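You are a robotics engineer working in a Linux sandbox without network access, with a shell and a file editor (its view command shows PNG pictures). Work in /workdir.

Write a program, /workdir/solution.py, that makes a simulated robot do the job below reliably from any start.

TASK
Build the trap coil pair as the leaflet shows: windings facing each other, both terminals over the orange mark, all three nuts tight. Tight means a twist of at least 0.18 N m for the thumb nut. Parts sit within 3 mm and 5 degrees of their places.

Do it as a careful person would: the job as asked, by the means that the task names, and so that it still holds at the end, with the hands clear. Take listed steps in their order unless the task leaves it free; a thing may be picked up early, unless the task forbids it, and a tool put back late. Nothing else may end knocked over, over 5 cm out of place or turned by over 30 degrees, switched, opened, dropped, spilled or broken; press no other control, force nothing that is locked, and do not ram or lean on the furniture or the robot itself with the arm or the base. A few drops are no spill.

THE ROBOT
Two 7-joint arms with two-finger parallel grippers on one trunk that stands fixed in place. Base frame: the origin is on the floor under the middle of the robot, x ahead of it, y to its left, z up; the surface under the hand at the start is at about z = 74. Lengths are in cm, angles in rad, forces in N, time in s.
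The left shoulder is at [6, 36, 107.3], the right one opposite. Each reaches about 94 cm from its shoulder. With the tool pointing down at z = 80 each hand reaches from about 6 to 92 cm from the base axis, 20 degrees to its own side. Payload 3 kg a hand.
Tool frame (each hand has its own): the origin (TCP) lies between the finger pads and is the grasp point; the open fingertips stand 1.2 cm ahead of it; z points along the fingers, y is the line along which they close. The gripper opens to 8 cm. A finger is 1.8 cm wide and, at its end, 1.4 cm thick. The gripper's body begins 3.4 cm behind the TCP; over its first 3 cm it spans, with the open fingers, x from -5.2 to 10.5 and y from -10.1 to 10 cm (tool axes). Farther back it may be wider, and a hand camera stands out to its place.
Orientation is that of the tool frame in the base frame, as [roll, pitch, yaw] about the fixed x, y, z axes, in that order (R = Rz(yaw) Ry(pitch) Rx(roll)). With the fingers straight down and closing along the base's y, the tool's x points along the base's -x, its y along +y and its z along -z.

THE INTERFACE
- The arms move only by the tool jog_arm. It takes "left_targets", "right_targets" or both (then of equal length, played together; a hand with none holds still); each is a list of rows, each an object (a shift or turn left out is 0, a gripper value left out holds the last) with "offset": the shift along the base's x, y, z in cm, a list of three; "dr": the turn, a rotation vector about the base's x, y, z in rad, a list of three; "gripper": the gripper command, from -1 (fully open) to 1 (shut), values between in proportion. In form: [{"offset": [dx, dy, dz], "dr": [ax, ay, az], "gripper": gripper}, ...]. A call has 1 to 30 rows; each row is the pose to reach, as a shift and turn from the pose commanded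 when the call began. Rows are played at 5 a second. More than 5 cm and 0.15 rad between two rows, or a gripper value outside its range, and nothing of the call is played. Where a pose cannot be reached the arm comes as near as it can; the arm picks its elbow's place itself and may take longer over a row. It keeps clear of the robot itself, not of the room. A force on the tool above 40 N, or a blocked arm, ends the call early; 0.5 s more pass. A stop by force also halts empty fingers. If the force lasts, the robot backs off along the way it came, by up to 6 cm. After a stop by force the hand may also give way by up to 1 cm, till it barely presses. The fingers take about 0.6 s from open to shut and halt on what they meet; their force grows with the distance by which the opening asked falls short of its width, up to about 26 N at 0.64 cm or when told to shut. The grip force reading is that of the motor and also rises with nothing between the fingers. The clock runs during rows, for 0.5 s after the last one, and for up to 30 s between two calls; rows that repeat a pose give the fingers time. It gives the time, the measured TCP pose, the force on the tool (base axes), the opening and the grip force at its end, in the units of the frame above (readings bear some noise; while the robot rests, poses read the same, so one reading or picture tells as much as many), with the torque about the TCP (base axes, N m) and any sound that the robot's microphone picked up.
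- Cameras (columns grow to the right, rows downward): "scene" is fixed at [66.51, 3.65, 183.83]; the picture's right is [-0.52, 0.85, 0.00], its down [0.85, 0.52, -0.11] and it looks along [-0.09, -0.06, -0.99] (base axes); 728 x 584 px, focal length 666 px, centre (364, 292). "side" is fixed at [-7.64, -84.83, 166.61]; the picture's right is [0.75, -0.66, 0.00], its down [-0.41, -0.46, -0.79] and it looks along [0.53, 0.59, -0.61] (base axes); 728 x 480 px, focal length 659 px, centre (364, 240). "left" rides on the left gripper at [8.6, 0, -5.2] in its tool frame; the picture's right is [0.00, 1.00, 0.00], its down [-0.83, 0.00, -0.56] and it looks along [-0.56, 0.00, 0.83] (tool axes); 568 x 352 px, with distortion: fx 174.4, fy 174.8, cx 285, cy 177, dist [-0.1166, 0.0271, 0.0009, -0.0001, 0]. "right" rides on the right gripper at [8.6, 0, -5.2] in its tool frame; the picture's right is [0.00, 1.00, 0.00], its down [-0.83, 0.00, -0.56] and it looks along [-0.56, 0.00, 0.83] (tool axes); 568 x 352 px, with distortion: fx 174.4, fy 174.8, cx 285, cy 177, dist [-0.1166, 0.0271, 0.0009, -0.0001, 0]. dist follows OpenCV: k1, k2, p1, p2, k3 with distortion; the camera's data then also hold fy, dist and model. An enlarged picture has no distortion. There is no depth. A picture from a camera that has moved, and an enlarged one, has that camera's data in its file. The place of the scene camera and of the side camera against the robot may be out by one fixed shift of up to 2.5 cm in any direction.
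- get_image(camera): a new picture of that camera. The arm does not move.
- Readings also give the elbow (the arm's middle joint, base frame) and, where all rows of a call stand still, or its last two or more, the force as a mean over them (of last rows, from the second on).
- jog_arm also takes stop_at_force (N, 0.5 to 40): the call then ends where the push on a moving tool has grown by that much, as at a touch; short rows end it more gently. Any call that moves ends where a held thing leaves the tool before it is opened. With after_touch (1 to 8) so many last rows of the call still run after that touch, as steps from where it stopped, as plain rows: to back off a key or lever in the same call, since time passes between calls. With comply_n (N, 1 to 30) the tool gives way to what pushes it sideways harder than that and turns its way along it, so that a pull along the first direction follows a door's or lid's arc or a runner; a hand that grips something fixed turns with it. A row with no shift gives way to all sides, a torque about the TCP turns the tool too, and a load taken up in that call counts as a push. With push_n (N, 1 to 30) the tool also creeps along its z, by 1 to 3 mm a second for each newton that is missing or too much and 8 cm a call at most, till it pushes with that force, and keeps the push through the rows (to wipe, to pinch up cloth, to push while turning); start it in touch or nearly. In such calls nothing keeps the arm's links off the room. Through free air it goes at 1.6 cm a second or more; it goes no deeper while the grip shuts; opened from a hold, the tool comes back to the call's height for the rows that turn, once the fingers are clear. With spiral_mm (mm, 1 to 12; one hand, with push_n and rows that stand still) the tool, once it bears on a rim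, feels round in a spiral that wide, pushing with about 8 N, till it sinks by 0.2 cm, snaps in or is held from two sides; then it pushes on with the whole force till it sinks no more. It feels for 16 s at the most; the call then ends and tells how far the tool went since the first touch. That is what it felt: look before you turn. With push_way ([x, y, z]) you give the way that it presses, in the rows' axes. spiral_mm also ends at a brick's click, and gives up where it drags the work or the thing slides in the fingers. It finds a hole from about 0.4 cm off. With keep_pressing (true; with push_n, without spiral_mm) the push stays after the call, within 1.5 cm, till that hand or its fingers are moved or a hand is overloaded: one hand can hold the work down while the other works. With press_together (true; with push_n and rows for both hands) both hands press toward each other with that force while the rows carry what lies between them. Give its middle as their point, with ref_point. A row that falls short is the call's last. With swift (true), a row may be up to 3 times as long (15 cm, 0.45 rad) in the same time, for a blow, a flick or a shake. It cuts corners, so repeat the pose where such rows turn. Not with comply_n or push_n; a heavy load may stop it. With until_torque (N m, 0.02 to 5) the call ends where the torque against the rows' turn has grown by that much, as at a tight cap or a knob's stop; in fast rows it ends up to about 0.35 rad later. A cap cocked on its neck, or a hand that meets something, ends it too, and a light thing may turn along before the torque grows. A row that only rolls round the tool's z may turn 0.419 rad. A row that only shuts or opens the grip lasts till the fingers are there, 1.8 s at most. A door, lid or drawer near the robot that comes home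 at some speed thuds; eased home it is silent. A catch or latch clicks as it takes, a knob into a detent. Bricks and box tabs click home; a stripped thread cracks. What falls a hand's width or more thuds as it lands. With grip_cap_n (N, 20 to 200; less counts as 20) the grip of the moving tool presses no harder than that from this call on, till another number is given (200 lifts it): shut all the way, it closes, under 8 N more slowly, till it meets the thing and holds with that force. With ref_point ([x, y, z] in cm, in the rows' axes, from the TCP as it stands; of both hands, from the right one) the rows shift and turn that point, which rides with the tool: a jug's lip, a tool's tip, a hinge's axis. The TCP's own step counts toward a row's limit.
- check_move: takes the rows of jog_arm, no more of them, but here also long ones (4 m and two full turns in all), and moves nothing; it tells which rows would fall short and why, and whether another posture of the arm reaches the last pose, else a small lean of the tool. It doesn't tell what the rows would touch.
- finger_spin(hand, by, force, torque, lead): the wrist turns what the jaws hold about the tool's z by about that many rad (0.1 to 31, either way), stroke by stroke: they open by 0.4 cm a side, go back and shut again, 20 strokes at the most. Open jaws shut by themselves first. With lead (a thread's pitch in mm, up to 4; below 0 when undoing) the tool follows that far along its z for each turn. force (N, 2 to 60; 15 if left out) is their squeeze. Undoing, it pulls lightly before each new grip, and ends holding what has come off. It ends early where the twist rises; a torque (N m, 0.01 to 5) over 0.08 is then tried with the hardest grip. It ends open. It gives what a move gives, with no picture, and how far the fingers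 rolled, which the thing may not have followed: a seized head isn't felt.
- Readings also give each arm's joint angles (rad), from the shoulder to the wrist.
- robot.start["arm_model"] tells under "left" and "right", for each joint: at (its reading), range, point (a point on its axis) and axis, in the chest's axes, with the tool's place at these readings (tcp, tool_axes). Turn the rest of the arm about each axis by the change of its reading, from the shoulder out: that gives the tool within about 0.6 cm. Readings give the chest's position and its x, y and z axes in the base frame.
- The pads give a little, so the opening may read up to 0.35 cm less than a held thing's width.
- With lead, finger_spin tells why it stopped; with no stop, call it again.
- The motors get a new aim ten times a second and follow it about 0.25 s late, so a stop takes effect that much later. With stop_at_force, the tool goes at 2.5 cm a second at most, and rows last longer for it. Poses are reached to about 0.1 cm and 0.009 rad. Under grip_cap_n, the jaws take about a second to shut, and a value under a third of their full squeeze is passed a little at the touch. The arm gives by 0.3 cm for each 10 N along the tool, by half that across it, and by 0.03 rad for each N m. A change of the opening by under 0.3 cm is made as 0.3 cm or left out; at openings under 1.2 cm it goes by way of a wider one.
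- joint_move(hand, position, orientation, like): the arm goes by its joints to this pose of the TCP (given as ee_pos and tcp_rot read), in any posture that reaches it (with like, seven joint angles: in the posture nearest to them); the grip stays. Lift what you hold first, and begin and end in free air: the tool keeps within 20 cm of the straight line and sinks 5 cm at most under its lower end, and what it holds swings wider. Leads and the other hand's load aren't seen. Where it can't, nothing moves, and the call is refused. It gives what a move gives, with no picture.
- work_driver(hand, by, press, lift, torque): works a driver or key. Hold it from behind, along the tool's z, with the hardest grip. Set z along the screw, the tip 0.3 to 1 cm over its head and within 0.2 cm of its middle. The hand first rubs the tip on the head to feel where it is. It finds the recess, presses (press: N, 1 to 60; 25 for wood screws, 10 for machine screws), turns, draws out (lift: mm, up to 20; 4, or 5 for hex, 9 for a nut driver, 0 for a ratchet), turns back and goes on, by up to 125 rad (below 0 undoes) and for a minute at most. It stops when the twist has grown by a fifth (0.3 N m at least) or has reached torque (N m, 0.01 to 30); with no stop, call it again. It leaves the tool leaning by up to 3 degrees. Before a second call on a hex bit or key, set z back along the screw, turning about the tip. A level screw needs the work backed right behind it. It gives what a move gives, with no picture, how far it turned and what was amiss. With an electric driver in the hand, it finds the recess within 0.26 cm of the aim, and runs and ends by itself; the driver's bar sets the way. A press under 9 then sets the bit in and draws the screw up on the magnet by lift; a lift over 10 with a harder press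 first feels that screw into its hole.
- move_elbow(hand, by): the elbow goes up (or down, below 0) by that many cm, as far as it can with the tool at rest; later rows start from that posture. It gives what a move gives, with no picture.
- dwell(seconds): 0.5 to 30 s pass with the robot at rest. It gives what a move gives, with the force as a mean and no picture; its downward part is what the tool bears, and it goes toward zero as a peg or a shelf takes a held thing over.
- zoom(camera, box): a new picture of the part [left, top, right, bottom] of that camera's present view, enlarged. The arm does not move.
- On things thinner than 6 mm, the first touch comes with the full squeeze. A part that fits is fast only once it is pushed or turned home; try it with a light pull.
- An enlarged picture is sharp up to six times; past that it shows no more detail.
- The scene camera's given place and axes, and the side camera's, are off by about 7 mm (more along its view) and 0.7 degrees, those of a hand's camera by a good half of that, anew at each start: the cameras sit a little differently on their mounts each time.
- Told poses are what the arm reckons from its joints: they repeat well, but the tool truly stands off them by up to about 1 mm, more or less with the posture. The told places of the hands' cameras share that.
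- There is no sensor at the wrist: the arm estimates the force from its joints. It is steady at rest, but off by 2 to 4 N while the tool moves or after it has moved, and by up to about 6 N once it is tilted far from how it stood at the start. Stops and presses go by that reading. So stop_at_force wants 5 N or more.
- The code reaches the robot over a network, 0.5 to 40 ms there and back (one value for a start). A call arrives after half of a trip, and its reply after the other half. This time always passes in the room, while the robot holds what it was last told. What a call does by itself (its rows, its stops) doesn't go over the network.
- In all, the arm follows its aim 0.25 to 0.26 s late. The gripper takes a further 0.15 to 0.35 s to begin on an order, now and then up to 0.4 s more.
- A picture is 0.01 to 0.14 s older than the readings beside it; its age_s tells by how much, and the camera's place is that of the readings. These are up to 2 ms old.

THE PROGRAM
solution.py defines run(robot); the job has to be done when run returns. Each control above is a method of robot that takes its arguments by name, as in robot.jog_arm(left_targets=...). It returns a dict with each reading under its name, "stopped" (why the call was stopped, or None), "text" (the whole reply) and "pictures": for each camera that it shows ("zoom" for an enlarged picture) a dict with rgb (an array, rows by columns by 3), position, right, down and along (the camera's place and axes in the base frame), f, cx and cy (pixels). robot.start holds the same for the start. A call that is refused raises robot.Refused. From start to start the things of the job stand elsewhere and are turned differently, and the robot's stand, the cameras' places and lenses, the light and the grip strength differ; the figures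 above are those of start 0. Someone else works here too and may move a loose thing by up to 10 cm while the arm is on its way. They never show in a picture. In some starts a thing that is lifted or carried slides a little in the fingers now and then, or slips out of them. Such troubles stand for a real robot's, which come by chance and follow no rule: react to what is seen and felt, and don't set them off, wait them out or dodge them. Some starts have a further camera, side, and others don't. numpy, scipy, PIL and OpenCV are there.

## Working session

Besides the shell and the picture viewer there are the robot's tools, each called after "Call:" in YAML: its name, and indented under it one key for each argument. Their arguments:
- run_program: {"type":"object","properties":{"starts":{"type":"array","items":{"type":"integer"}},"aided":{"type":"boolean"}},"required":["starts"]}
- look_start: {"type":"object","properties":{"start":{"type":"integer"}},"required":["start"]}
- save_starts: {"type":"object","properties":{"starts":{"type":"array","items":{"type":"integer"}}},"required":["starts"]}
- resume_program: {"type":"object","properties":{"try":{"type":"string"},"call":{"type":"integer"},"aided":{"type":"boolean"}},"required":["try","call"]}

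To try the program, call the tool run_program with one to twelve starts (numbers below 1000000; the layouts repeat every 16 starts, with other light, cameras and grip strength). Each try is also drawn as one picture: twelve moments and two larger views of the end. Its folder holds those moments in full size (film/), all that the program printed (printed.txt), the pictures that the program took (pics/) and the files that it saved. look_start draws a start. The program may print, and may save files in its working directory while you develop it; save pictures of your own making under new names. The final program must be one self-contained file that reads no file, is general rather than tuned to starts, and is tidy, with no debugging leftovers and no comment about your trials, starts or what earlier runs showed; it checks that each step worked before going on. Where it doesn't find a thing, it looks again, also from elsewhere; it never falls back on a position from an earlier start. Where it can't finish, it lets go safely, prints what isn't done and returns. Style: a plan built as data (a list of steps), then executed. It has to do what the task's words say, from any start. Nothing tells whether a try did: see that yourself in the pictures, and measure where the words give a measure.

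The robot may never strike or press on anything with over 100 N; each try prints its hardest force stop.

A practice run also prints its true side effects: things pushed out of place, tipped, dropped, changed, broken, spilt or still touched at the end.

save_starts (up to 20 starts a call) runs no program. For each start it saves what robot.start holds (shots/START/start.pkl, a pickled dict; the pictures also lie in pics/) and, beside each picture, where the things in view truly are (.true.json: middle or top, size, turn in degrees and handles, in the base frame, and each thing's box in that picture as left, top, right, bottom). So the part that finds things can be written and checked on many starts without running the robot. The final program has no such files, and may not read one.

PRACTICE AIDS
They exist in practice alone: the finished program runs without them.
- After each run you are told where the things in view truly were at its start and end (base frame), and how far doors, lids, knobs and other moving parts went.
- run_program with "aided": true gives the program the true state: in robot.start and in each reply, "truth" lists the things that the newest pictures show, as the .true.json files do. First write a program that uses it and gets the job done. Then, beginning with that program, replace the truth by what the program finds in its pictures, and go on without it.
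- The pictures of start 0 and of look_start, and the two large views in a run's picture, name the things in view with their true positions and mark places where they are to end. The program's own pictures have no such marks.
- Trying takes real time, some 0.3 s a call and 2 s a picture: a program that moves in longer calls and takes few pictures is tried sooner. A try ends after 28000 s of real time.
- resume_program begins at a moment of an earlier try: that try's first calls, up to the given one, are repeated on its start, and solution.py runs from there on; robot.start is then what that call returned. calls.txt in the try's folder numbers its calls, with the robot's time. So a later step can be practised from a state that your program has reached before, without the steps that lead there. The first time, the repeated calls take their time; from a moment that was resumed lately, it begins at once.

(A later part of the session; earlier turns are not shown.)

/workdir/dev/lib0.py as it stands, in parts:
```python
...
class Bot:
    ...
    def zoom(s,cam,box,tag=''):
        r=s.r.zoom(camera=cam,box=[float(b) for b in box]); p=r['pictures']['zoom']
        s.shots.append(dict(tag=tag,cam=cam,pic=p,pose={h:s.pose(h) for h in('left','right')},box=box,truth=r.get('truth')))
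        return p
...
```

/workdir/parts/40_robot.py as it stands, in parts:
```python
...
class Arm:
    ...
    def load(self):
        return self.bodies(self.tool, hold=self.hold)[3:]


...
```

Call:
run_program:
  starts: [72,73,74,75,76,77,78,79,80,81,82,83]

```text
start 72: the program ran to its end; ended at 1339 s after 742 calls; force stops 0; side effects: none; picture: runs/025_start72/film.png
truly, at the start (base frame, cm): coil base middle [67.3, 0.6, 79.2], turned -92.0 degrees; trap coil middle [58.7, 24.2, 74.9], turned -146.0 degrees; science cell middle [55.4, 8.7, 76.8], turned -154.0 degrees; trap coil middle [69.8, -18.6, 74.9], turned 76.0 degrees; coil spacer middle [78.6, 15.7, 77.9], turned -85.0 degrees; coil spacer middle [79.0, 10.9, 77.9], turned -85.0 degrees; coil spacer middle [79.4, 6.1, 77.9], turned -85.0 degrees; thumb nut middle [81.8, -20.1, 74.7], turned 90.0 degrees; thumb nut middle [81.7, -8.9, 74.7], turned 72.0 degrees; thumb nut middle [55.4, -14.7, 74.7], turned 156.0 degrees; green patch lead middle [57.1, 43.5, 74.3]; green plug middle [68.1, 40.2, 74.6], turned -90.0 degrees; green plug middle [68.1, 46.8, 74.6], turned -90.0 degrees; spacer stand middle [79.0, 10.9, 75.1], turned -85.0 degrees; red patch lead middle [57.1, 57.5, 74.3]; red plug middle [68.1, 54.2, 74.6], turned -90.0 degrees
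truly, at the end (base frame, cm): coil base middle [67.2, 0.6, 79.2], turned -92.0 degrees; trap coil middle [67.2, 0.6, 76.4], turned -92.0 degrees; science cell middle [66.7, 0.7, 77.7], turned 178.0 degrees; trap coil middle [67.2, 0.6, 81.8], turned 88.0 degrees; coil spacer middle [72.9, 0.4, 79.1], turned -62.0 degrees; coil spacer middle [63.8, 6.1, 79.1], turned -92.0 degrees; coil spacer middle [63.4, -4.6, 79.1], turned -136.0 degrees; thumb nut middle [72.9, 0.4, 83.4], turned 94.0 degrees; thumb nut middle [63.8, 6.1, 83.4], turned 124.0 degrees; thumb nut middle [63.4, -4.6, 83.4], turned 97.0 degrees; red patch lead middle [57.1, 57.5, 74.3]; green patch lead middle [57.1, 43.5, 74.3]; red plug middle [68.1, 54.2, 74.6], turned -90.0 degrees; green plug middle [68.1, 46.8, 74.6], turned -90.0 degrees; red plug middle [68.1, 60.8, 74.6], turned -90.0 degrees; green plug middle [68.1, 40.2, 74.6], turned -90.0 degrees
put on the cell: the cell is not where it was
The coil pair is built.

start 73: the program ran to its end; ended at 1369 s after 690 calls; force stops 0; side effects: none; picture: runs/025_start73/film.png
truly, at the start (base frame, cm): coil base middle [60.3, 2.6, 79.2], turned -66.0 degrees; trap coil middle [49.5, 30.5, 74.9], turned -97.0 degrees; science cell middle [45.2, 5.2, 76.8], turned 17.0 degrees; trap coil middle [54.0, -17.1, 74.9], turned 89.0 degrees; coil spacer middle [62.1, 26.7, 77.9], turned -71.0 degrees; coil spacer middle [63.7, 22.2, 77.9], turned -71.0 degrees; coil spacer middle [65.2, 17.6, 77.9], turned -71.0 degrees; thumb nut middle [46.1, -7.1, 74.7], turned 57.0 degrees; thumb nut middle [44.1, -23.5, 74.7], turned -93.0 degrees; thumb nut middle [68.5, -15.7, 74.7], turned -113.0 degrees; spacer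 stand middle [63.7, 22.2, 75.1], turned -71.0 degrees; green plug middle [58.1, 40.2, 74.6], turned -90.0 degrees; green patch lead middle [47.1, 43.5, 74.3]; green plug middle [58.1, 46.8, 74.6], turned -90.0 degrees; red plug middle [58.1, 54.2, 74.6], turned -90.0 degrees
truly, at the end (base frame, cm): coil base middle [60.3, 2.7, 79.2], turned -66.0 degrees; trap coil middle [60.2, 2.7, 76.4], turned -66.0 degrees; science cell middle [59.8, 2.5, 77.7], turned -156.0 degrees; trap coil middle [60.3, 2.7, 81.8], turned 114.0 degrees; coil spacer middle [65.5, 5.0, 79.1], turned -81.0 degrees; coil spacer middle [59.2, -3.7, 79.1], turned -95.0 degrees; coil spacer middle [54.8, 6.1, 79.1], turned -95.0 degrees; thumb nut middle [59.2, -3.7, 83.4], turned 1.0 degrees; thumb nut middle [54.8, 6.1, 83.4], turned -132.0 degrees; thumb nut middle [65.5, 5.0, 83.4], turned -142.0 degrees; red patch lead middle [47.1, 57.5, 74.3]; green patch lead middle [47.1, 43.5, 74.3]; red plug middle [58.1, 54.2, 74.6], turned -90.0 degrees; green plug middle [58.1, 46.8, 74.6], turned -90.0 degrees; red plug middle [58.1, 60.8, 74.6], turned -90.0 degrees; green plug middle [58.1, 40.2, 74.6], turned -90.0 degrees
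The coil pair is built.

start 74: the program ran to its end; ended at 1326 s after 681 calls; force stops 0; side effects: none; picture: runs/025_start74/film.png
truly, at the start (base frame, cm): coil base middle [57.3, -6.1, 79.2], turned -96.0 degrees; trap coil middle [55.0, 17.5, 74.9], turned -17.0 degrees; science cell middle [70.0, -14.8, 76.8], turned 64.0 degrees; trap coil middle [56.7, -24.6, 74.9], turned 96.0 degrees; coil spacer middle [72.1, 20.0, 77.9], turned -106.0 degrees; coil spacer middle [70.8, 15.4, 77.9], turned -106.0 degrees; coil spacer middle [69.5, 10.8, 77.9], turned -106.0 degrees; thumb nut middle [43.1, -7.8, 74.7], turned -6.0 degrees; thumb nut middle [77.7, -31.3, 74.7], turned 21.0 degrees; thumb nut middle [68.2, -24.6, 74.7], turned -16.0 degrees; green plug middle [58.1, 30.2, 74.6], turned -90.0 degrees; green patch lead middle [47.1, 33.5, 74.3]; green plug middle [58.1, 36.8, 74.6], turned -90.0 degrees; spacer stand middle [70.8, 15.4, 75.1], turned -106.0 degrees; red plug middle [58.1, 44.2, 74.6], turned -90.0 degrees
truly, at the end (base frame, cm): coil base middle [57.2, -6.1, 79.2], turned -96.0 degrees; trap coil middle [57.2, -6.0, 76.4], turned -96.0 degrees; science cell middle [56.8, -6.0, 77.7], turned 174.0 degrees; trap coil middle [57.2, -6.1, 81.8], turned 84.0 degrees; coil spacer middle [62.9, -6.7, 79.1], turned -124.0 degrees; coil spacer middle [54.2, -0.4, 79.1], turned -125.0 degrees; coil spacer middle [53.1, -11.1, 79.1], turned -140.0 degrees; thumb nut middle [53.1, -11.1, 83.4], turned 8.0 degrees; thumb nut middle [62.9, -6.7, 83.4], turned -10.0 degrees; thumb nut middle [54.2, -0.4, 83.4], turned -47.0 degrees; red patch lead middle [47.1, 47.5, 74.3]; red plug middle [58.1, 50.8, 74.6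], turned -90.0 degrees; red plug middle [58.1, 44.2, 74.6], turned -90.0 degrees; green patch lead middle [47.1, 33.5, 74.3]; green plug middle [58.1, 36.8, 74.6], turned -90.0 degrees; green plug middle [58.1, 30.2, 74.6], turned -90.0 degrees
The coil pair is built.

start 75: the program ran to its end; ended at 1337 s after 756 calls; force stops 0; side effects: none; picture: runs/025_start75/film.png
truly, at the start (base frame, cm): coil base middle [53.0, 5.6, 79.2], turned 5.0 degrees; trap coil middle [60.9, 23.7, 74.9], turned -170.0 degrees; science cell middle [71.0, 2.6, 76.8], turned -119.0 degrees; trap coil middle [66.0, -21.4, 74.9], turned 72.0 degrees; coil spacer middle [81.3, 18.9, 77.9], turned -121.0 degrees; coil spacer middle [78.8, 14.7, 77.9], turned -121.0 degrees; coil spacer middle [76.3, 10.6, 77.9], turned -121.0 degrees; thumb nut middle [66.1, -4.6, 74.7], turned -167.0 degrees; thumb nut middle [80.4, -12.2, 74.7], turned -105.0 degrees; thumb nut middle [53.5, -15.6, 74.7], turned -159.0 degrees; green patch lead middle [52.1, 38.5, 74.3]; green plug middle [63.1, 35.2, 74.6], turned -90.0 degrees; green plug middle [63.1, 41.8, 74.6], turned -90.0 degrees; red plug middle [63.1, 49.2, 74.6], turned -90.0 degrees; red patch lead middle [52.1, 52.5, 74.3]; red plug middle [63.1, 55.8, 74.6], turned -90.0 degrees
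truly, at the end (base frame, cm): coil base middle [53.0, 5.6, 79.2], turned 6.0 degrees; trap coil middle [53.0, 5.6, 76.4], turned 6.0 degrees; science cell middle [53.0, 5.1, 77.7], turned -174.0 degrees; trap coil middle [53.0, 5.6, 81.8], turned -174.0 degrees; coil spacer middle [52.4, 11.3, 79.1], turned 155.0 degrees; coil spacer middle [58.7, 2.6, 79.1], turned -112.0 degrees; coil spacer middle [48.0, 1.5, 79.1], turned -123.0 degrees; thumb nut middle [48.0, 1.5, 83.4], turned 117.0 degrees; thumb nut middle [52.4, 11.3, 83.4], turned -48.0 degrees; thumb nut middle [58.7, 2.6, 83.4], turned -160.0 degrees; red patch lead middle [52.1, 52.5, 74.3]; green patch lead middle [52.1, 38.5, 74.3]; red plug middle [63.1, 49.2, 74.6], turned -90.0 degrees; red plug middle [63.1, 55.8, 74.6], turned -90.0 degrees; green plug middle [63.1, 41.8, 74.6], turned -90.0 degrees; green plug middle [63.1, 35.2, 74.6], turned -90.0 degrees
put on spacer 2: the spacer slipped out of the left hand
put on nut 1: the nut slipped out of the right hand
The coil pair is built.

start 76: the program ran to its end; ended at 1533 s after 696 calls; force stops 0; side effects: none; picture: runs/025_start76/film.png
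truly, at the start (base frame, cm): coil base middle [62.6, 7.1, 79.2], turned -86.0 degrees; trap coil middle [57.8, 25.2, 74.9], turned 91.0 degrees; science cell middle [46.6, 6.6, 76.8], turned -150.0 degrees; trap coil middle [59.2, -14.0, 74.9], turned 88.0 degrees; coil spacer middle [68.2, 29.4, 77.9], turned -91.0 degrees; coil spacer middle [68.1, 24.6, 77.9], turned -91.0 degrees; coil spacer middle [68.0, 19.8, 77.9], turned -91.0 degrees; thumb nut middle [44.1, 1.2, 74.7], turned -79.0 degrees; thumb nut middle [78.9, -16.4, 74.7], turned 160.0 degrees; thumb nut middle [40.8, -7.9, 74.7], turned 30.0 degrees; green plug middle [58.1, 45.2, 74.6], turned -90.0 degrees; green plug middle [58.1, 51.8, 74.6], turned -90.0 degrees; green patch lead middle [47.1, 48.5, 74.3]; spacer stand middle [68.1, 24.6, 75.1], turned -91.0 degrees; red plug middle [58.1, 59.2, 74.6], turned -90.0 degrees; coil leaflet middle [85.0, 13.5, 87.3], turned -97.0 degrees
truly, at the end (base frame, cm): coil base middle [62.5, 7.2, 79.2], turned -86.0 degrees; trap coil middle [62.5, 7.2, 76.4], turned -86.0 degrees; science cell middle [62.0, 7.2, 77.7], turned 94.0 degrees; trap coil middle [62.5, 7.2, 81.8], turned 94.0 degrees; coil spacer middle [68.2, 7.6, 79.1], turned -113.0 degrees; coil spacer middle [58.5, 12.3, 79.1], turned -109.0 degrees; coil spacer middle [59.3, 1.6, 79.1], turned -114.0 degrees; thumb nut middle [58.6, 12.3, 83.4], turned -108.0 degrees; thumb nut middle [68.2, 7.6, 83.4], turned 157.0 degrees; thumb nut middle [59.3, 1.6, 83.4], turned 43.0 degrees; green patch lead middle [47.1, 48.5, 74.3]; red patch lead middle [47.1, 62.5, 74.3]; green plug middle [58.1, 51.8, 74.6], turned -90.0 degrees; green plug middle [58.1, 45.2, 74.6], turned -90.0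 degrees; red plug middle [58.1, 59.2, 74.6], turned -90.0 degrees; red plug middle [58.0, 65.8, 74.6], turned -90.0 degrees
The coil pair is built.

start 77: the program ran to its end; ended at 1334 s after 738 calls; force stops 0; side effects: none; picture: runs/025_start77/film.png
truly, at the start (base frame, cm): coil base middle [58.7, -5.6, 79.2], turned 88.0 degrees; trap coil middle [66.3, 21.9, 74.9], turned -168.0 degrees; science cell middle [54.9, 8.8, 76.8], turned -38.0 degrees; trap coil middle [65.0, -22.0, 74.9], turned 85.0 degrees; coil spacer middle [78.9, 18.5, 77.9], turned -76.0 degrees; coil spacer middle [80.0, 13.8, 77.9], turned -76.0 degrees; coil spacer middle [81.2, 9.1, 77.9], turned -76.0 degrees; thumb nut middle [78.7, -28.0, 74.7], turned 119.0 degrees; thumb nut middle [76.7, -2.5, 74.7], turned -7.0 degrees; thumb nut middle [70.6, -6.5, 74.7], turned 165.0 degrees; green patch lead middle [57.1, 38.5, 74.3]; green plug middle [68.1, 35.2, 74.6], turned -90.0 degrees; green plug middle [68.1, 41.8, 74.6], turned -90.0 degrees; spacer stand middle [80.0, 13.8, 75.1], turned -76.0 degrees; red plug middle [68.1, 49.2, 74.6], turned -90.0 degrees; red patch lead middle [57.1, 52.5, 74.3]
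truly, at the end (base frame, cm): coil base middle [58.7, -5.7, 79.2], turned 89.0 degrees; trap coil middle [58.7, -5.7, 76.4], turned 89.0 degrees; science cell middle [59.1, -5.7, 77.7], turned -1.0 degrees; trap coil middle [58.7, -5.6, 81.8], turned -91.0 degrees; coil spacer middle [62.3, -0.4, 79.1], turned -84.0 degrees; coil spacer middle [62.1, -11.1, 79.1], turned -115.0 degrees; coil spacer middle [53.0, -5.5, 79.1], turned -130.0 degrees; thumb nut middle [53.0, -5.5, 83.4], turned 112.0 degrees; thumb nut middle [62.1, -11.1, 83.4], turned 35.0 degrees; thumb nut middle [62.4, -0.4, 83.4], turned 61.0 degrees; red patch lead middle [57.1, 52.5, 74.3]; green patch lead middle [57.1, 38.5, 74.3]; red plug middle [68.1, 49.2, 74.6], turned -90.0 degrees; red plug middle [68.1, 55.8, 74.6], turned -90.0 degrees; green plug middle [68.1, 41.8, 74.6], turned -90.0 degrees; green plug middle [68.1, 35.2, 74.6], turned -90.0 degrees
The coil pair is built.

start 78: the program ran to its end; ended at 1363 s after 734 calls; force stops 0; side effects: none; picture: runs/025_start78/film.png
truly, at the start (base frame, cm): coil base middle [66.3, -10.9, 79.2], turned 0.0 degrees; trap coil middle [61.5, 11.4, 74.9], turned 18.0 degrees; science cell middle [48.2, -16.5, 76.8], turned 92.0 degrees; trap coil middle [59.6, -28.2, 74.9], turned 95.0 degrees; coil spacer middle [77.2, 9.9, 77.9], turned -104.0 degrees; coil spacer middle [76.0, 5.3, 77.9], turned -104.0 degrees; coil spacer middle [74.8, 0.6, 77.9], turned -104.0 degrees; thumb nut middle [76.2, -31.9, 74.7], turned 141.0 degrees; thumb nut middle [78.9, -12.4, 74.7], turned 20.0 degrees; thumb nut middle [47.7, -21.3, 74.7], turned 83.0 degrees; green plug middle [63.1, 30.2, 74.6], turned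 -90.0 degrees; green patch lead middle [52.1, 33.5, 74.3]; green plug middle [63.1, 36.8, 74.6], turned -90.0 degrees; spacer stand middle [76.0, 5.3, 75.1], turned -104.0 degrees; red plug middle [63.1, 44.2, 74.6], turned -90.0 degrees; red patch lead middle [52.1, 47.5, 74.3]
truly, at the end (base frame, cm): coil base middle [66.2, -11.0, 79.2], turned 0.0 degrees; trap coil middle [66.2, -11.0, 76.4], turned 0.0 degrees; science cell middle [66.2, -11.5, 77.7], turned 90.0 degrees; trap coil middle [66.3, -11.0, 81.8], turned 180.0 degrees; coil spacer middle [66.3, -5.3, 79.1], turned -134.0 degrees; coil spacer middle [60.8, -14.6, 79.1], turned -75.0 degrees; coil spacer middle [71.6, -14.6, 79.1], turned -105.0 degrees; thumb nut middle [66.2, -5.3, 83.4], turned 118.0 degrees; thumb nut middle [60.9, -14.6, 83.4], turned -77.0 degrees; thumb nut middle [71.6, -14.6, 83.4], turned 61.0 degrees; red patch lead middle [52.1, 47.5, 74.3]; green patch lead middle [52.1, 33.5, 74.3]; red plug middle [63.1, 50.8, 74.6], turned -90.0 degrees; red plug middle [63.1, 44.2, 74.6], turned -90.0 degrees; green plug middle [63.1, 36.8, 74.6], turned -90.0 degrees; green plug middle [63.1, 30.2, 74.6], turned -90.0 degrees
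put on the cell: the cell is not where it was
The coil pair is built.

start 79: the program ran to its end; ended at 1580 s after 776 calls; force stops 0; side effects: none; picture: runs/025_start79/film.png
truly, at the start (base frame, cm): coil base middle [59.3, -7.8, 79.2], turned -33.0 degrees; trap coil middle [48.5, 17.4, 74.9], turned 32.0 degrees; science cell middle [39.8, -3.9, 76.8], turned -90.0 degrees; trap coil middle [53.1, -27.5, 74.9], turned 99.0 degrees; coil spacer middle [65.0, 22.5, 77.9], turned -89.0 degrees; coil spacer middle [65.1, 17.7, 77.9], turned -89.0 degrees; coil spacer middle [65.1, 12.9, 77.9], turned -89.0 degrees; thumb nut middle [64.5, 7.2, 74.7], turned -102.0 degrees; thumb nut middle [66.7, -24.3, 74.7], turned 11.0 degrees; thumb nut middle [74.4, -23.6, 74.7], turned 49.0 degrees; spacer stand middle [65.1, 17.7, 75.1], turned -89.0 degrees; green plug middle [58.1, 30.2, 74.6], turned -90.0 degrees; green plug middle [58.1, 36.8, 74.6], turned -90.0 degrees; green patch lead middle [47.1, 33.5, 74.3]; red plug middle [58.1, 44.2, 74.6], turned -90.0 degrees; red patch lead middle [47.1, 47.5, 74.3]
truly, at the end (base frame, cm): coil base middle [59.2, -7.9, 79.2], turned -32.0 degrees; trap coil middle [59.2, -7.9, 76.4], turned -33.0 degrees; science cell middle [59.0, -8.3, 77.7], turned -123.0 degrees; trap coil middle [59.2, -7.8, 81.8], turned 148.0 degrees; coil spacer middle [62.3, -3.1, 79.1], turned 141.0 degrees; coil spacer middle [52.8, -8.0, 79.1], turned -100.0 degrees; coil spacer middle [61.8, -13.8, 79.1], turned -122.0 degrees; thumb nut middle [61.8, -13.8, 83.4], turned -151.0 degrees; thumb nut middle [52.7, -8.0, 83.4], turned -19.0 degrees; thumb nut middle [62.3, -3.1, 83.4], turned 14.0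 degrees; red patch lead middle [47.1, 47.5, 74.3]; red plug middle [58.1, 50.8, 74.6], turned -90.0 degrees; red plug middle [58.1, 44.2, 74.6], turned -90.0 degrees; green patch lead middle [47.1, 33.5, 74.3]; green plug middle [58.1, 36.8, 74.6], turned -90.0 degrees; green plug middle [58.1, 30.2, 74.6], turned -90.0 degrees
The coil pair is built.

start 80: the program ran to its end; ended at 1333 s after 696 calls; force stops 0; side effects: none; picture: runs/025_start80/film.png
truly, at the start (base frame, cm): coil base middle [56.6, -2.9, 79.2], turned -101.0 degrees; trap coil middle [52.1, 23.1, 74.9], turned 139.0 degrees; science cell middle [43.4, 0.1, 76.8], turned 53.0 degrees; trap coil middle [52.4, -22.1, 74.9], turned 85.0 degrees; coil spacer middle [67.6, 24.4, 77.9], turned -90.0 degrees; coil spacer middle [67.6, 19.6, 77.9], turned -90.0 degrees; coil spacer middle [67.5, 14.8, 77.9], turned -90.0 degrees; thumb nut middle [65.1, -29.2, 74.7], turned 28.0 degrees; thumb nut middle [81.3, -30.1, 74.7], turned -62.0 degrees; thumb nut middle [68.9, -10.4, 74.7], turned 52.0 degrees; green plug middle [58.1, 35.2, 74.6], turned -90.0 degrees; green plug middle [58.1, 41.8, 74.6], turned -90.0 degrees; spacer stand middle [67.6, 19.6, 75.1], turned -90.0 degrees; green patch lead middle [47.1, 38.5, 74.3]; red plug middle [58.1, 49.2, 74.6], turned -90.0 degrees; coil leaflet middle [84.0, -3.6, 87.3], turned -96.0 degrees
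truly, at the end (base frame, cm): coil base middle [56.5, -2.9, 79.2], turned -101.0 degrees; trap coil middle [56.5, -3.0, 76.4], turned -101.0 degrees; science cell middle [56.0, -2.8, 77.7], turned -101.0 degrees; trap coil middle [56.5, -2.9, 81.8], turned 79.0 degrees; coil spacer middle [62.1, -4.0, 79.1], turned -131.0 degrees; coil spacer middle [54.0, 3.1, 79.1], turned -130.0 degrees; coil spacer middle [51.9, -7.5, 79.1], turned -101.0 degrees; thumb nut middle [54.0, 3.0, 83.4], turned -18.0 degrees; thumb nut middle [62.1, -4.0, 83.4], turned -65.0 degrees; thumb nut middle [51.9, -7.5, 83.4], turned 48.0 degrees; red patch lead middle [47.1, 52.5, 74.3]; green patch lead middle [47.1, 38.5, 74.3]; red plug middle [58.1, 49.2, 74.6], turned -90.0 degrees; red plug middle [58.1, 55.8, 74.6], turned -90.0 degrees; green plug middle [58.1, 41.8, 74.6], turned -90.0 degrees; green plug middle [58.1, 35.2, 74.6], turned -90.0 degrees
The coil pair is built.

start 81: the program ran to its end; ended at 1328 s after 680 calls; force stops 0; side effects: none; picture: runs/025_start81/film.png
truly, at the start (base frame, cm): coil base middle [72.1, -8.3, 79.2], turned -79.0 degrees; trap coil middle [65.1, 17.2, 74.9], turned -102.0 degrees; science cell middle [80.5, -25.0, 76.8], turned 114.0 degrees; trap coil middle [61.7, -28.7, 74.9], turned 80.0 degrees; coil spacer middle [80.8, 16.4, 77.9], turned -64.0 degrees; coil spacer middle [83.0, 12.1, 77.9], turned -64.0 degrees; coil spacer middle [85.1, 7.8, 77.9], turned -64.0 degrees; thumb nut middle [86.0, -10.1, 74.7], turned -113.0 degrees; thumb nut middle [72.0, 5.7, 74.7], turned 37.0 degrees; thumb nut middle [55.6, -9.9, 74.7], turned 24.0 degrees; green patch lead middle [62.1, 33.5, 74.3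]; green plug middle [73.1, 30.2, 74.6], turned -90.0 degrees; green plug middle [73.1, 36.8, 74.6], turned -90.0 degrees; red patch lead middle [62.1, 47.5, 74.3]; red plug middle [73.1, 44.2, 74.6], turned -90.0 degrees; red plug middle [73.1, 50.8, 74.6], turned -90.0 degrees
truly, at the end (base frame, cm): coil base middle [72.1, -8.4, 79.2], turned -79.0 degrees; trap coil middle [72.1, -8.4, 76.4], turned -79.0 degrees; science cell middle [71.7, -8.5, 77.7], turned -79.0 degrees; trap coil middle [72.2, -8.4, 81.8], turned 101.0 degrees; coil spacer middle [69.6, -14.3, 79.1], turned -94.0 degrees; coil spacer middle [67.6, -3.8, 79.1], turned -109.0 degrees; coil spacer middle [77.7, -7.3, 79.1], turned -81.0 degrees; thumb nut middle [77.7, -7.3, 83.4], turned 170.0 degrees; thumb nut middle [67.6, -3.8, 83.4], turned -22.0 degrees; thumb nut middle [69.6, -14.3, 83.4], turned 55.0 degrees; red patch lead middle [62.1, 47.5, 74.3]; green patch lead middle [62.1, 33.5, 74.3]; red plug middle [73.1, 50.8, 74.6], turned -90.0 degrees; red plug middle [73.1, 44.2, 74.6], turned -90.0 degrees
The coil pair is built.

start 82: the program ran to its end; ended at 1432 s after 755 calls; force stops 0; side effects: none; picture: runs/025_start82/film.png
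truly, at the start (base frame, cm): coil base middle [55.1, -4.8, 79.2], turned -94.0 degrees; trap coil middle [54.0, 18.3, 74.9], turned -45.0 degrees; science cell middle [38.7, -8.8, 76.8], turned -121.0 degrees; trap coil middle [53.2, -27.0, 74.9], turned 84.0 degrees; coil spacer middle [72.6, 9.9, 77.9], turned -90.0 degrees; coil spacer middle [72.6, 5.1, 77.9], turned -90.0 degrees; coil spacer middle [72.6, 0.3, 77.9], turned -90.0 degrees; thumb nut middle [67.0, -15.9, 74.7], turned -175.0 degrees; thumb nut middle [66.4, 4.8, 74.7], turned -159.0 degrees; thumb nut middle [68.7, -21.2, 74.7], turned 18.0 degrees; green plug middle [58.1, 30.2, 74.6], turned -90.0 degrees; green plug middle [58.1, 36.8, 74.6], turned -90.0 degrees; green patch lead middle [47.1, 33.5, 74.3]; red plug middle [58.1, 44.2, 74.6], turned -90.0 degrees; red patch lead middle [47.1, 47.5, 74.3]; coil leaflet middle [89.7, -13.3, 87.3], turned -98.0 degrees
truly, at the end (base frame, cm): coil base middle [55.0, -5.0, 79.2], turned -94.0 degrees; trap coil middle [55.0, -5.0, 76.4], turned -94.0 degrees; science cell middle [54.6, -5.0, 77.7], turned -4.0 degrees; trap coil middle [55.0, -5.0, 81.8], turned 86.0 degrees; coil spacer middle [60.7, -5.4, 79.1], turned -96.0 degrees; coil spacer middle [51.8, 0.6, 79.1], turned -91.0 degrees; coil spacer middle [51.1, -10.1, 79.1], turned -94.0 degrees; thumb nut middle [51.8, 0.6, 83.4], turned 179.0 degrees; thumb nut middle [51.1, -10.1, 83.4], turned -64.0 degrees; thumb nut middle [60.7, -5.4, 83.4], turned 10.0 degrees; red patch lead middle [47.1, 47.5, 74.3]; red plug middle [58.1, 50.8, 74.6], turned -90.0 degrees; red plug middle [58.1, 44.2, 74.6], turned -90.0 degrees; green patch lead middle [47.1, 33.5, 74.3]; green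 plug middle [58.1, 36.8, 74.6], turned -90.0 degrees; green plug middle [58.1, 30.2, 74.6], turned -90.0 degrees
The coil pair is built.

start 83: the program ran to its end; ended at 1341 s after 700 calls; force stops 0; side effects: none; picture: runs/025_start83/film.png
truly, at the start (base frame, cm): coil base middle [54.2, -6.8, 79.2], turned -7.0 degrees; trap coil middle [54.9, 14.4, 74.9], turned -63.0 degrees; science cell middle [65.7, -18.8, 76.8], turned -111.0 degrees; trap coil middle [54.5, -26.9, 74.9], turned 84.0 degrees; coil spacer middle [71.7, 15.5, 77.9], turned -109.0 degrees; coil spacer middle [70.1, 11.0, 77.9], turned -109.0 degrees; coil spacer middle [68.5, 6.5, 77.9], turned -109.0 degrees; thumb nut middle [67.7, -24.3, 74.7], turned -133.0 degrees; thumb nut middle [72.3, -4.7, 74.7], turned 107.0 degrees; thumb nut middle [39.0, -27.0, 74.7], turned -33.0 degrees; green plug middle [58.1, 30.2, 74.6], turned -90.0 degrees; green plug middle [58.1, 36.8, 74.6], turned -90.0 degrees; green patch lead middle [47.1, 33.5, 74.3]; red plug middle [58.1, 44.2, 74.6], turned -90.0 degrees; coil leaflet middle [87.9, -9.2, 87.3], turned -98.0 degrees; spacer stand middle [70.1, 11.0, 75.1], turned -109.0 degrees
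truly, at the end (base frame, cm): coil base middle [54.1, -6.8, 79.2], turned -6.0 degrees; trap coil middle [54.1, -6.8, 76.4], turned -6.0 degrees; science cell middle [54.1, -7.3, 77.7], turned -96.0 degrees; trap coil middle [54.2, -6.8, 81.8], turned 174.0 degrees; coil spacer middle [54.7, -1.2, 79.1], turned -125.0 degrees; coil spacer middle [48.4, -9.9, 79.1], turned -155.0 degrees; coil spacer middle [59.1, -10.9, 79.1], turned -140.0 degrees; thumb nut middle [48.4, -9.9, 83.4], turned -108.0 degrees; thumb nut middle [54.7, -1.1, 83.4], turned 90.0 degrees; thumb nut middle [59.1, -10.9, 83.4], turned -59.0 degrees; red patch lead middle [47.1, 47.5, 74.3]; red plug middle [58.1, 50.8, 74.6], turned -90.0 degrees; red plug middle [58.1, 44.2, 74.6], turned -90.0 degrees; green patch lead middle [47.1, 33.5, 74.3]; green plug middle [58.1, 36.8, 74.6], turned -90.0 degrees; green plug middle [58.1, 30.2, 74.6], turned -90.0 degrees
The coil pair is built.
```

```bash
cd /workdir; cmp solution.py tmp/final_v43.py && cmp solution.py runs/025_start83/solution.py && echo same
python - <<'E'
import glob,cv2,numpy as np
tiles=[]
for d in sorted(glob.glob('runs/025_start*')):
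    im=cv2.imread(sorted(glob.glob(d+'/film/11_*.png'))[0]); f=im.astype(float)+6
    b,g,r=np.moveaxis(f,2,0)
    lime=((g/b>1.55)&(g/r>1.02)&(g>110)).astype(np.float32)
    s=cv2.blur(lime,(45,45)); y,x=np.unravel_index(s.argmax(),s.shape)
    t=cv2.resize(cv2.getRectSubPix(im,(160,160),(float(x),float(y))),(320,320),interpolation=cv2.INTER_CUBIC)
    cv2.putText(t,d[-2:],(5,20),0,.7,(0,255,255),2); tiles.append(t)
cv2.imwrite('tmp/end.png',np.vstack([np.hstack(tiles[i:i+4]) for i in (0,4,8)]))
E
for d in runs/024_start67 runs/025_start72 runs/025_start78; do echo $d; ls $d/film | tr '\n' ' '; echo; ls $d/pics | wc -l; ls $d/pics | head -4; done; head -c 700 runs/025_start72/pics/$(ls runs/025_start72/pics | grep json | tail -1); echo; sed -n 1,8p runs/025_start72/calls.txt
```

```text
same
runs/024_start67
00_0s.png 01_57s.png 02_92s.png 03_145s.png 04_214s.png 05_333s.png 06_462s.png 07_668s.png 08_796s.png 09_991s.png 10_1181s.png 11_1439s.png 
376
000_left.json
000_left.png
000_right.json
000_right.png
runs/025_start72
00_0s.png 01_52s.png 02_89s.png 03_144s.png 04_205s.png 05_314s.png 06_438s.png 07_642s.png 08_754s.png 09_932s.png 10_1092s.png 11_1339s.png 
412
000_left.json
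000_left.png
000_right.json
000_right.png
runs/025_start78
00_0s.png 01_45s.png 02_93s.png 03_136s.png 04_217s.png 05_303s.png 06_464s.png 07_643s.png 08_808s.png 09_948s.png 10_1189s.png 11_1363s.png 
400
000_left.json
000_left.png
000_right.json
000_right.png
{"position": [55.39, -7.62, 92.37], "right": [-0.341, 0.9401, 0.0025], "down": [0.7779, 0.2807, 0.5622], "along": [0.5279, 0.1937, -0.827], "f": 565.8, "cx": 271.4, "cy": 73.9, "age_s": 0.031}
1 2.8 s jog_arm
2 6.1 s jog_arm
3 6.1 s zoom
4 6.3 s zoom
5 6.8 s zoom
6 7.3 s zoom
7 7.8 s zoom
8 8.3 s zoom
```

View /workdir/tmp/end.png

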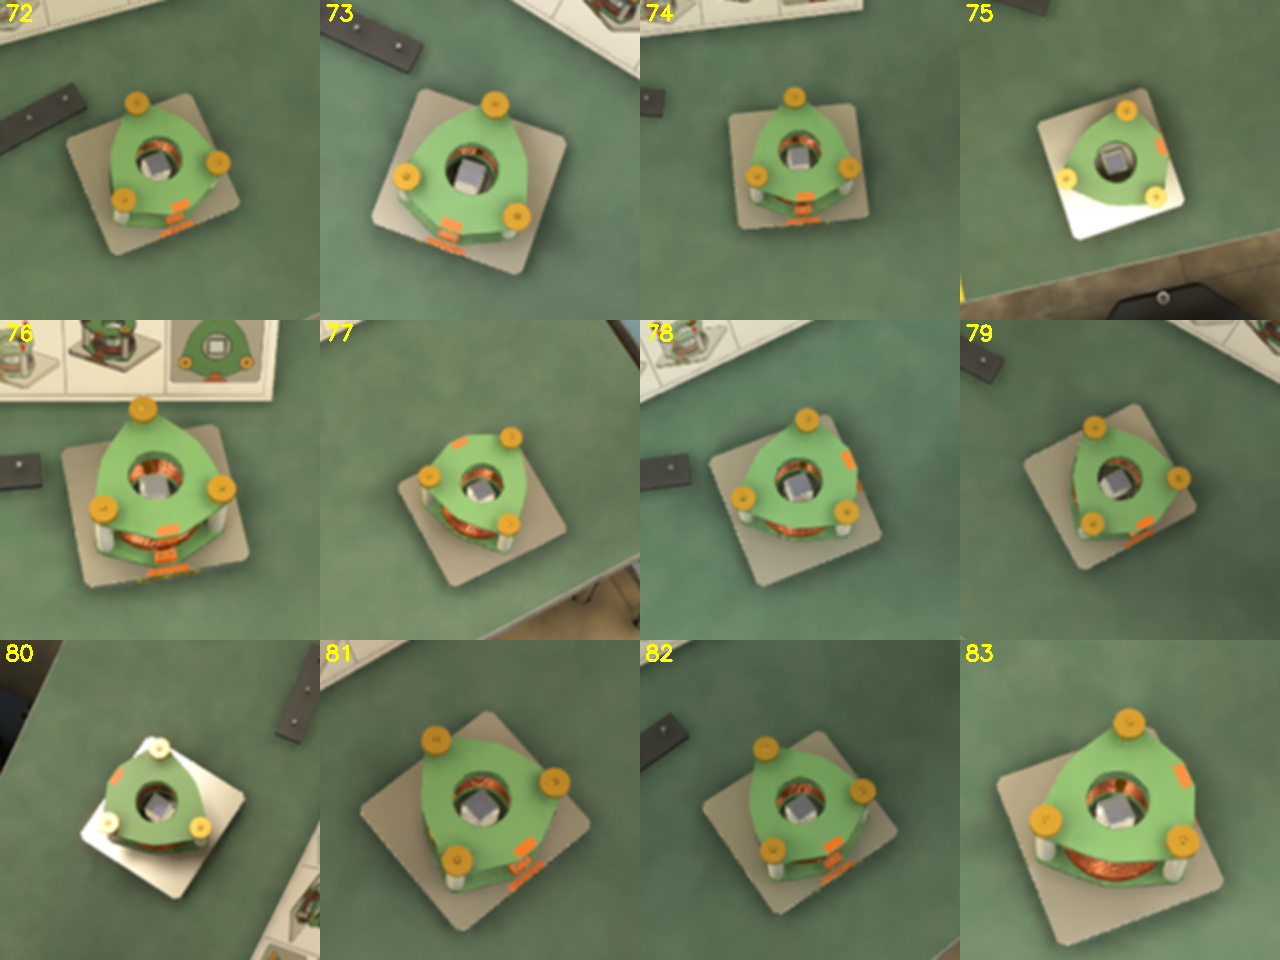

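```bash
cd /workdir && python - <<'E'
import glob,json,cv2,numpy as np,os
rows=[]
for d,ks in (('runs/024_start67',None),('runs/025_start72',None),('runs/025_start78',None)):
    s=json.load(open(d+'/pics/000_scene.json')); full=[]
    for f in sorted(glob.glob(d+'/pics/*zoom.json'),key=lambda f:int(os.path.basename(f).split('_')[0])):
        j=json.load(open(f))
        if np.allclose(j['position'],s['position'],atol=.05) and j['f']<1.15*s['f']: full.append(f[:-5]+'.png')
    print(d,[os.path.basename(f)[:4] for f in full])
    i=9 if '67' in d else 4
    rows.append(np.hstack([cv2.putText(cv2.resize(cv2.imread(f),(440,353)),d[-2:]+' '+os.path.basename(f)[:3],(5,20),0,.6,(0,255,255),2) for f in full[i-1:i+3]]))
cv2.imwrite('tmp/mv.png',np.vstack(rows))
E
```

```text
runs/024_start67 ['004_', '030_', '053_', '063_', '226_', '270_', '307_', '340_', '379_', '393_', '438_', '475_', '512_', '550_', '622_', '716_']
runs/025_start72 ['004_', '030_', '059_', '069_', '221_', '238_', '296_', '341_', '379_', '421_', '463_', '496_', '536_', '571_', '658_', '737_']
runs/025_start78 ['004_', '030_', '053_', '063_', '221_', '233_', '289_', '327_', '365_', '402_', '444_', '477_', '525_', '558_', '638_', '712_']
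```

View /workdir/tmp/mv.png

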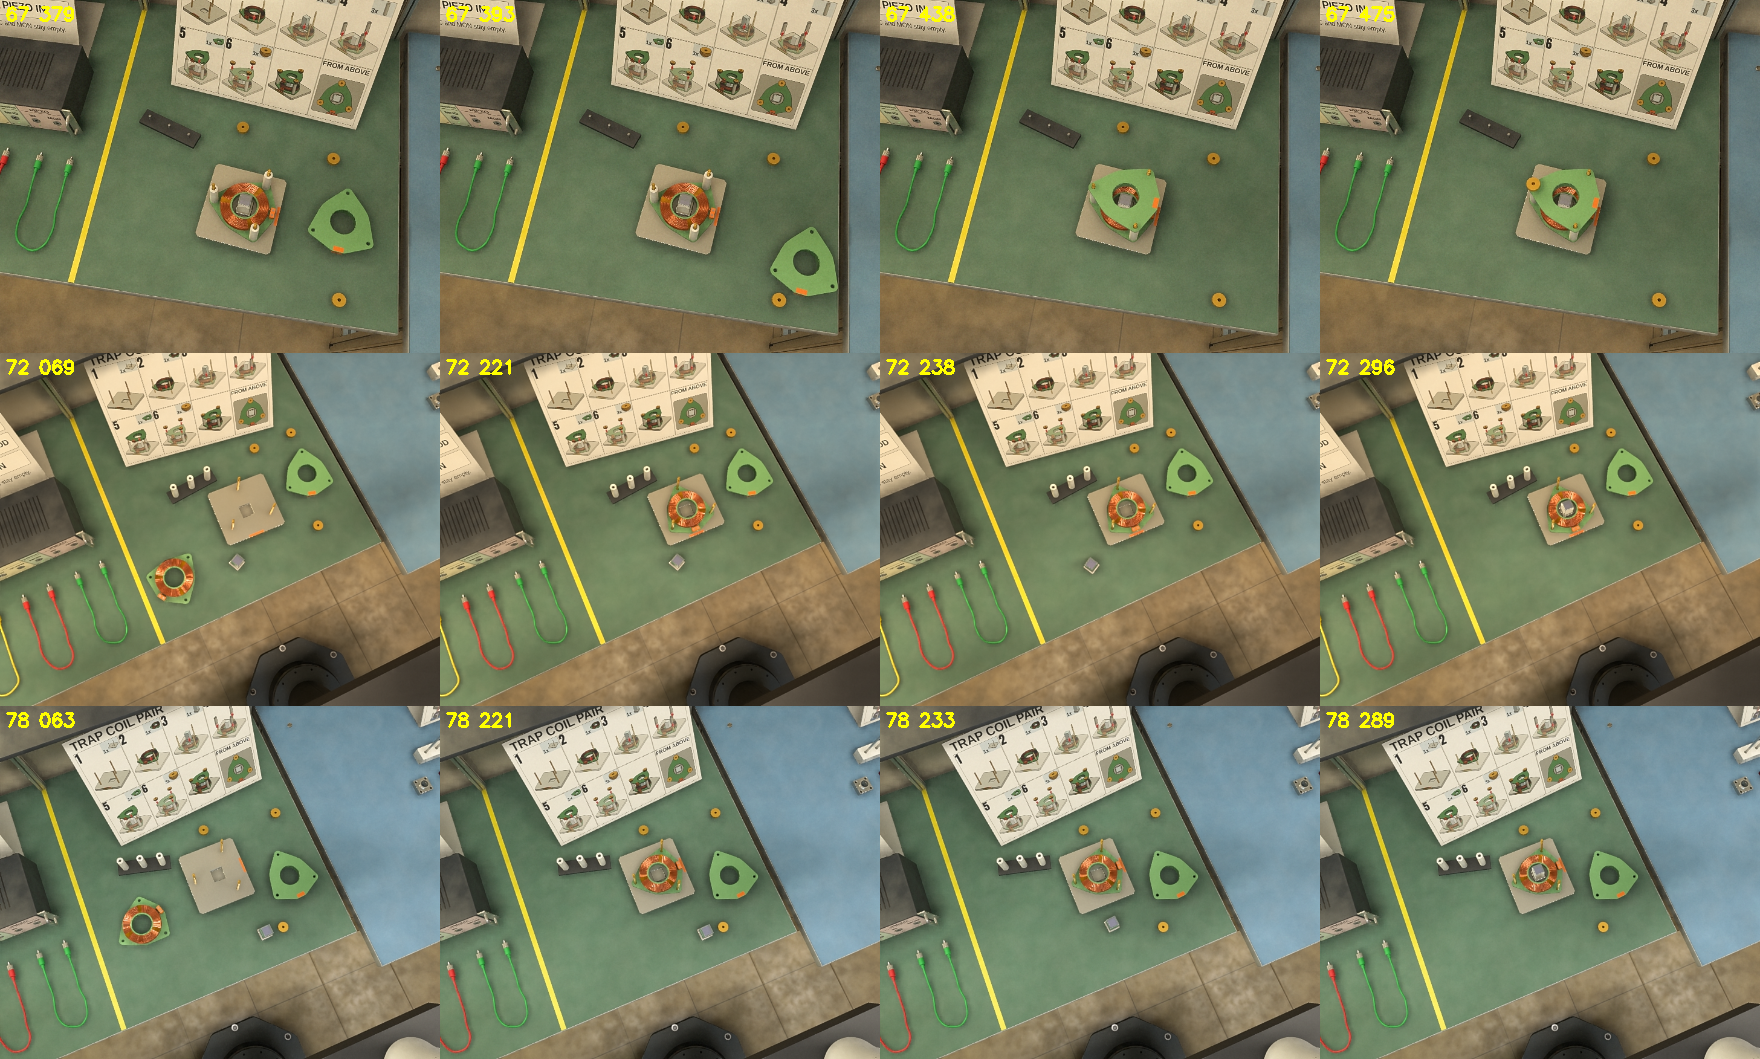

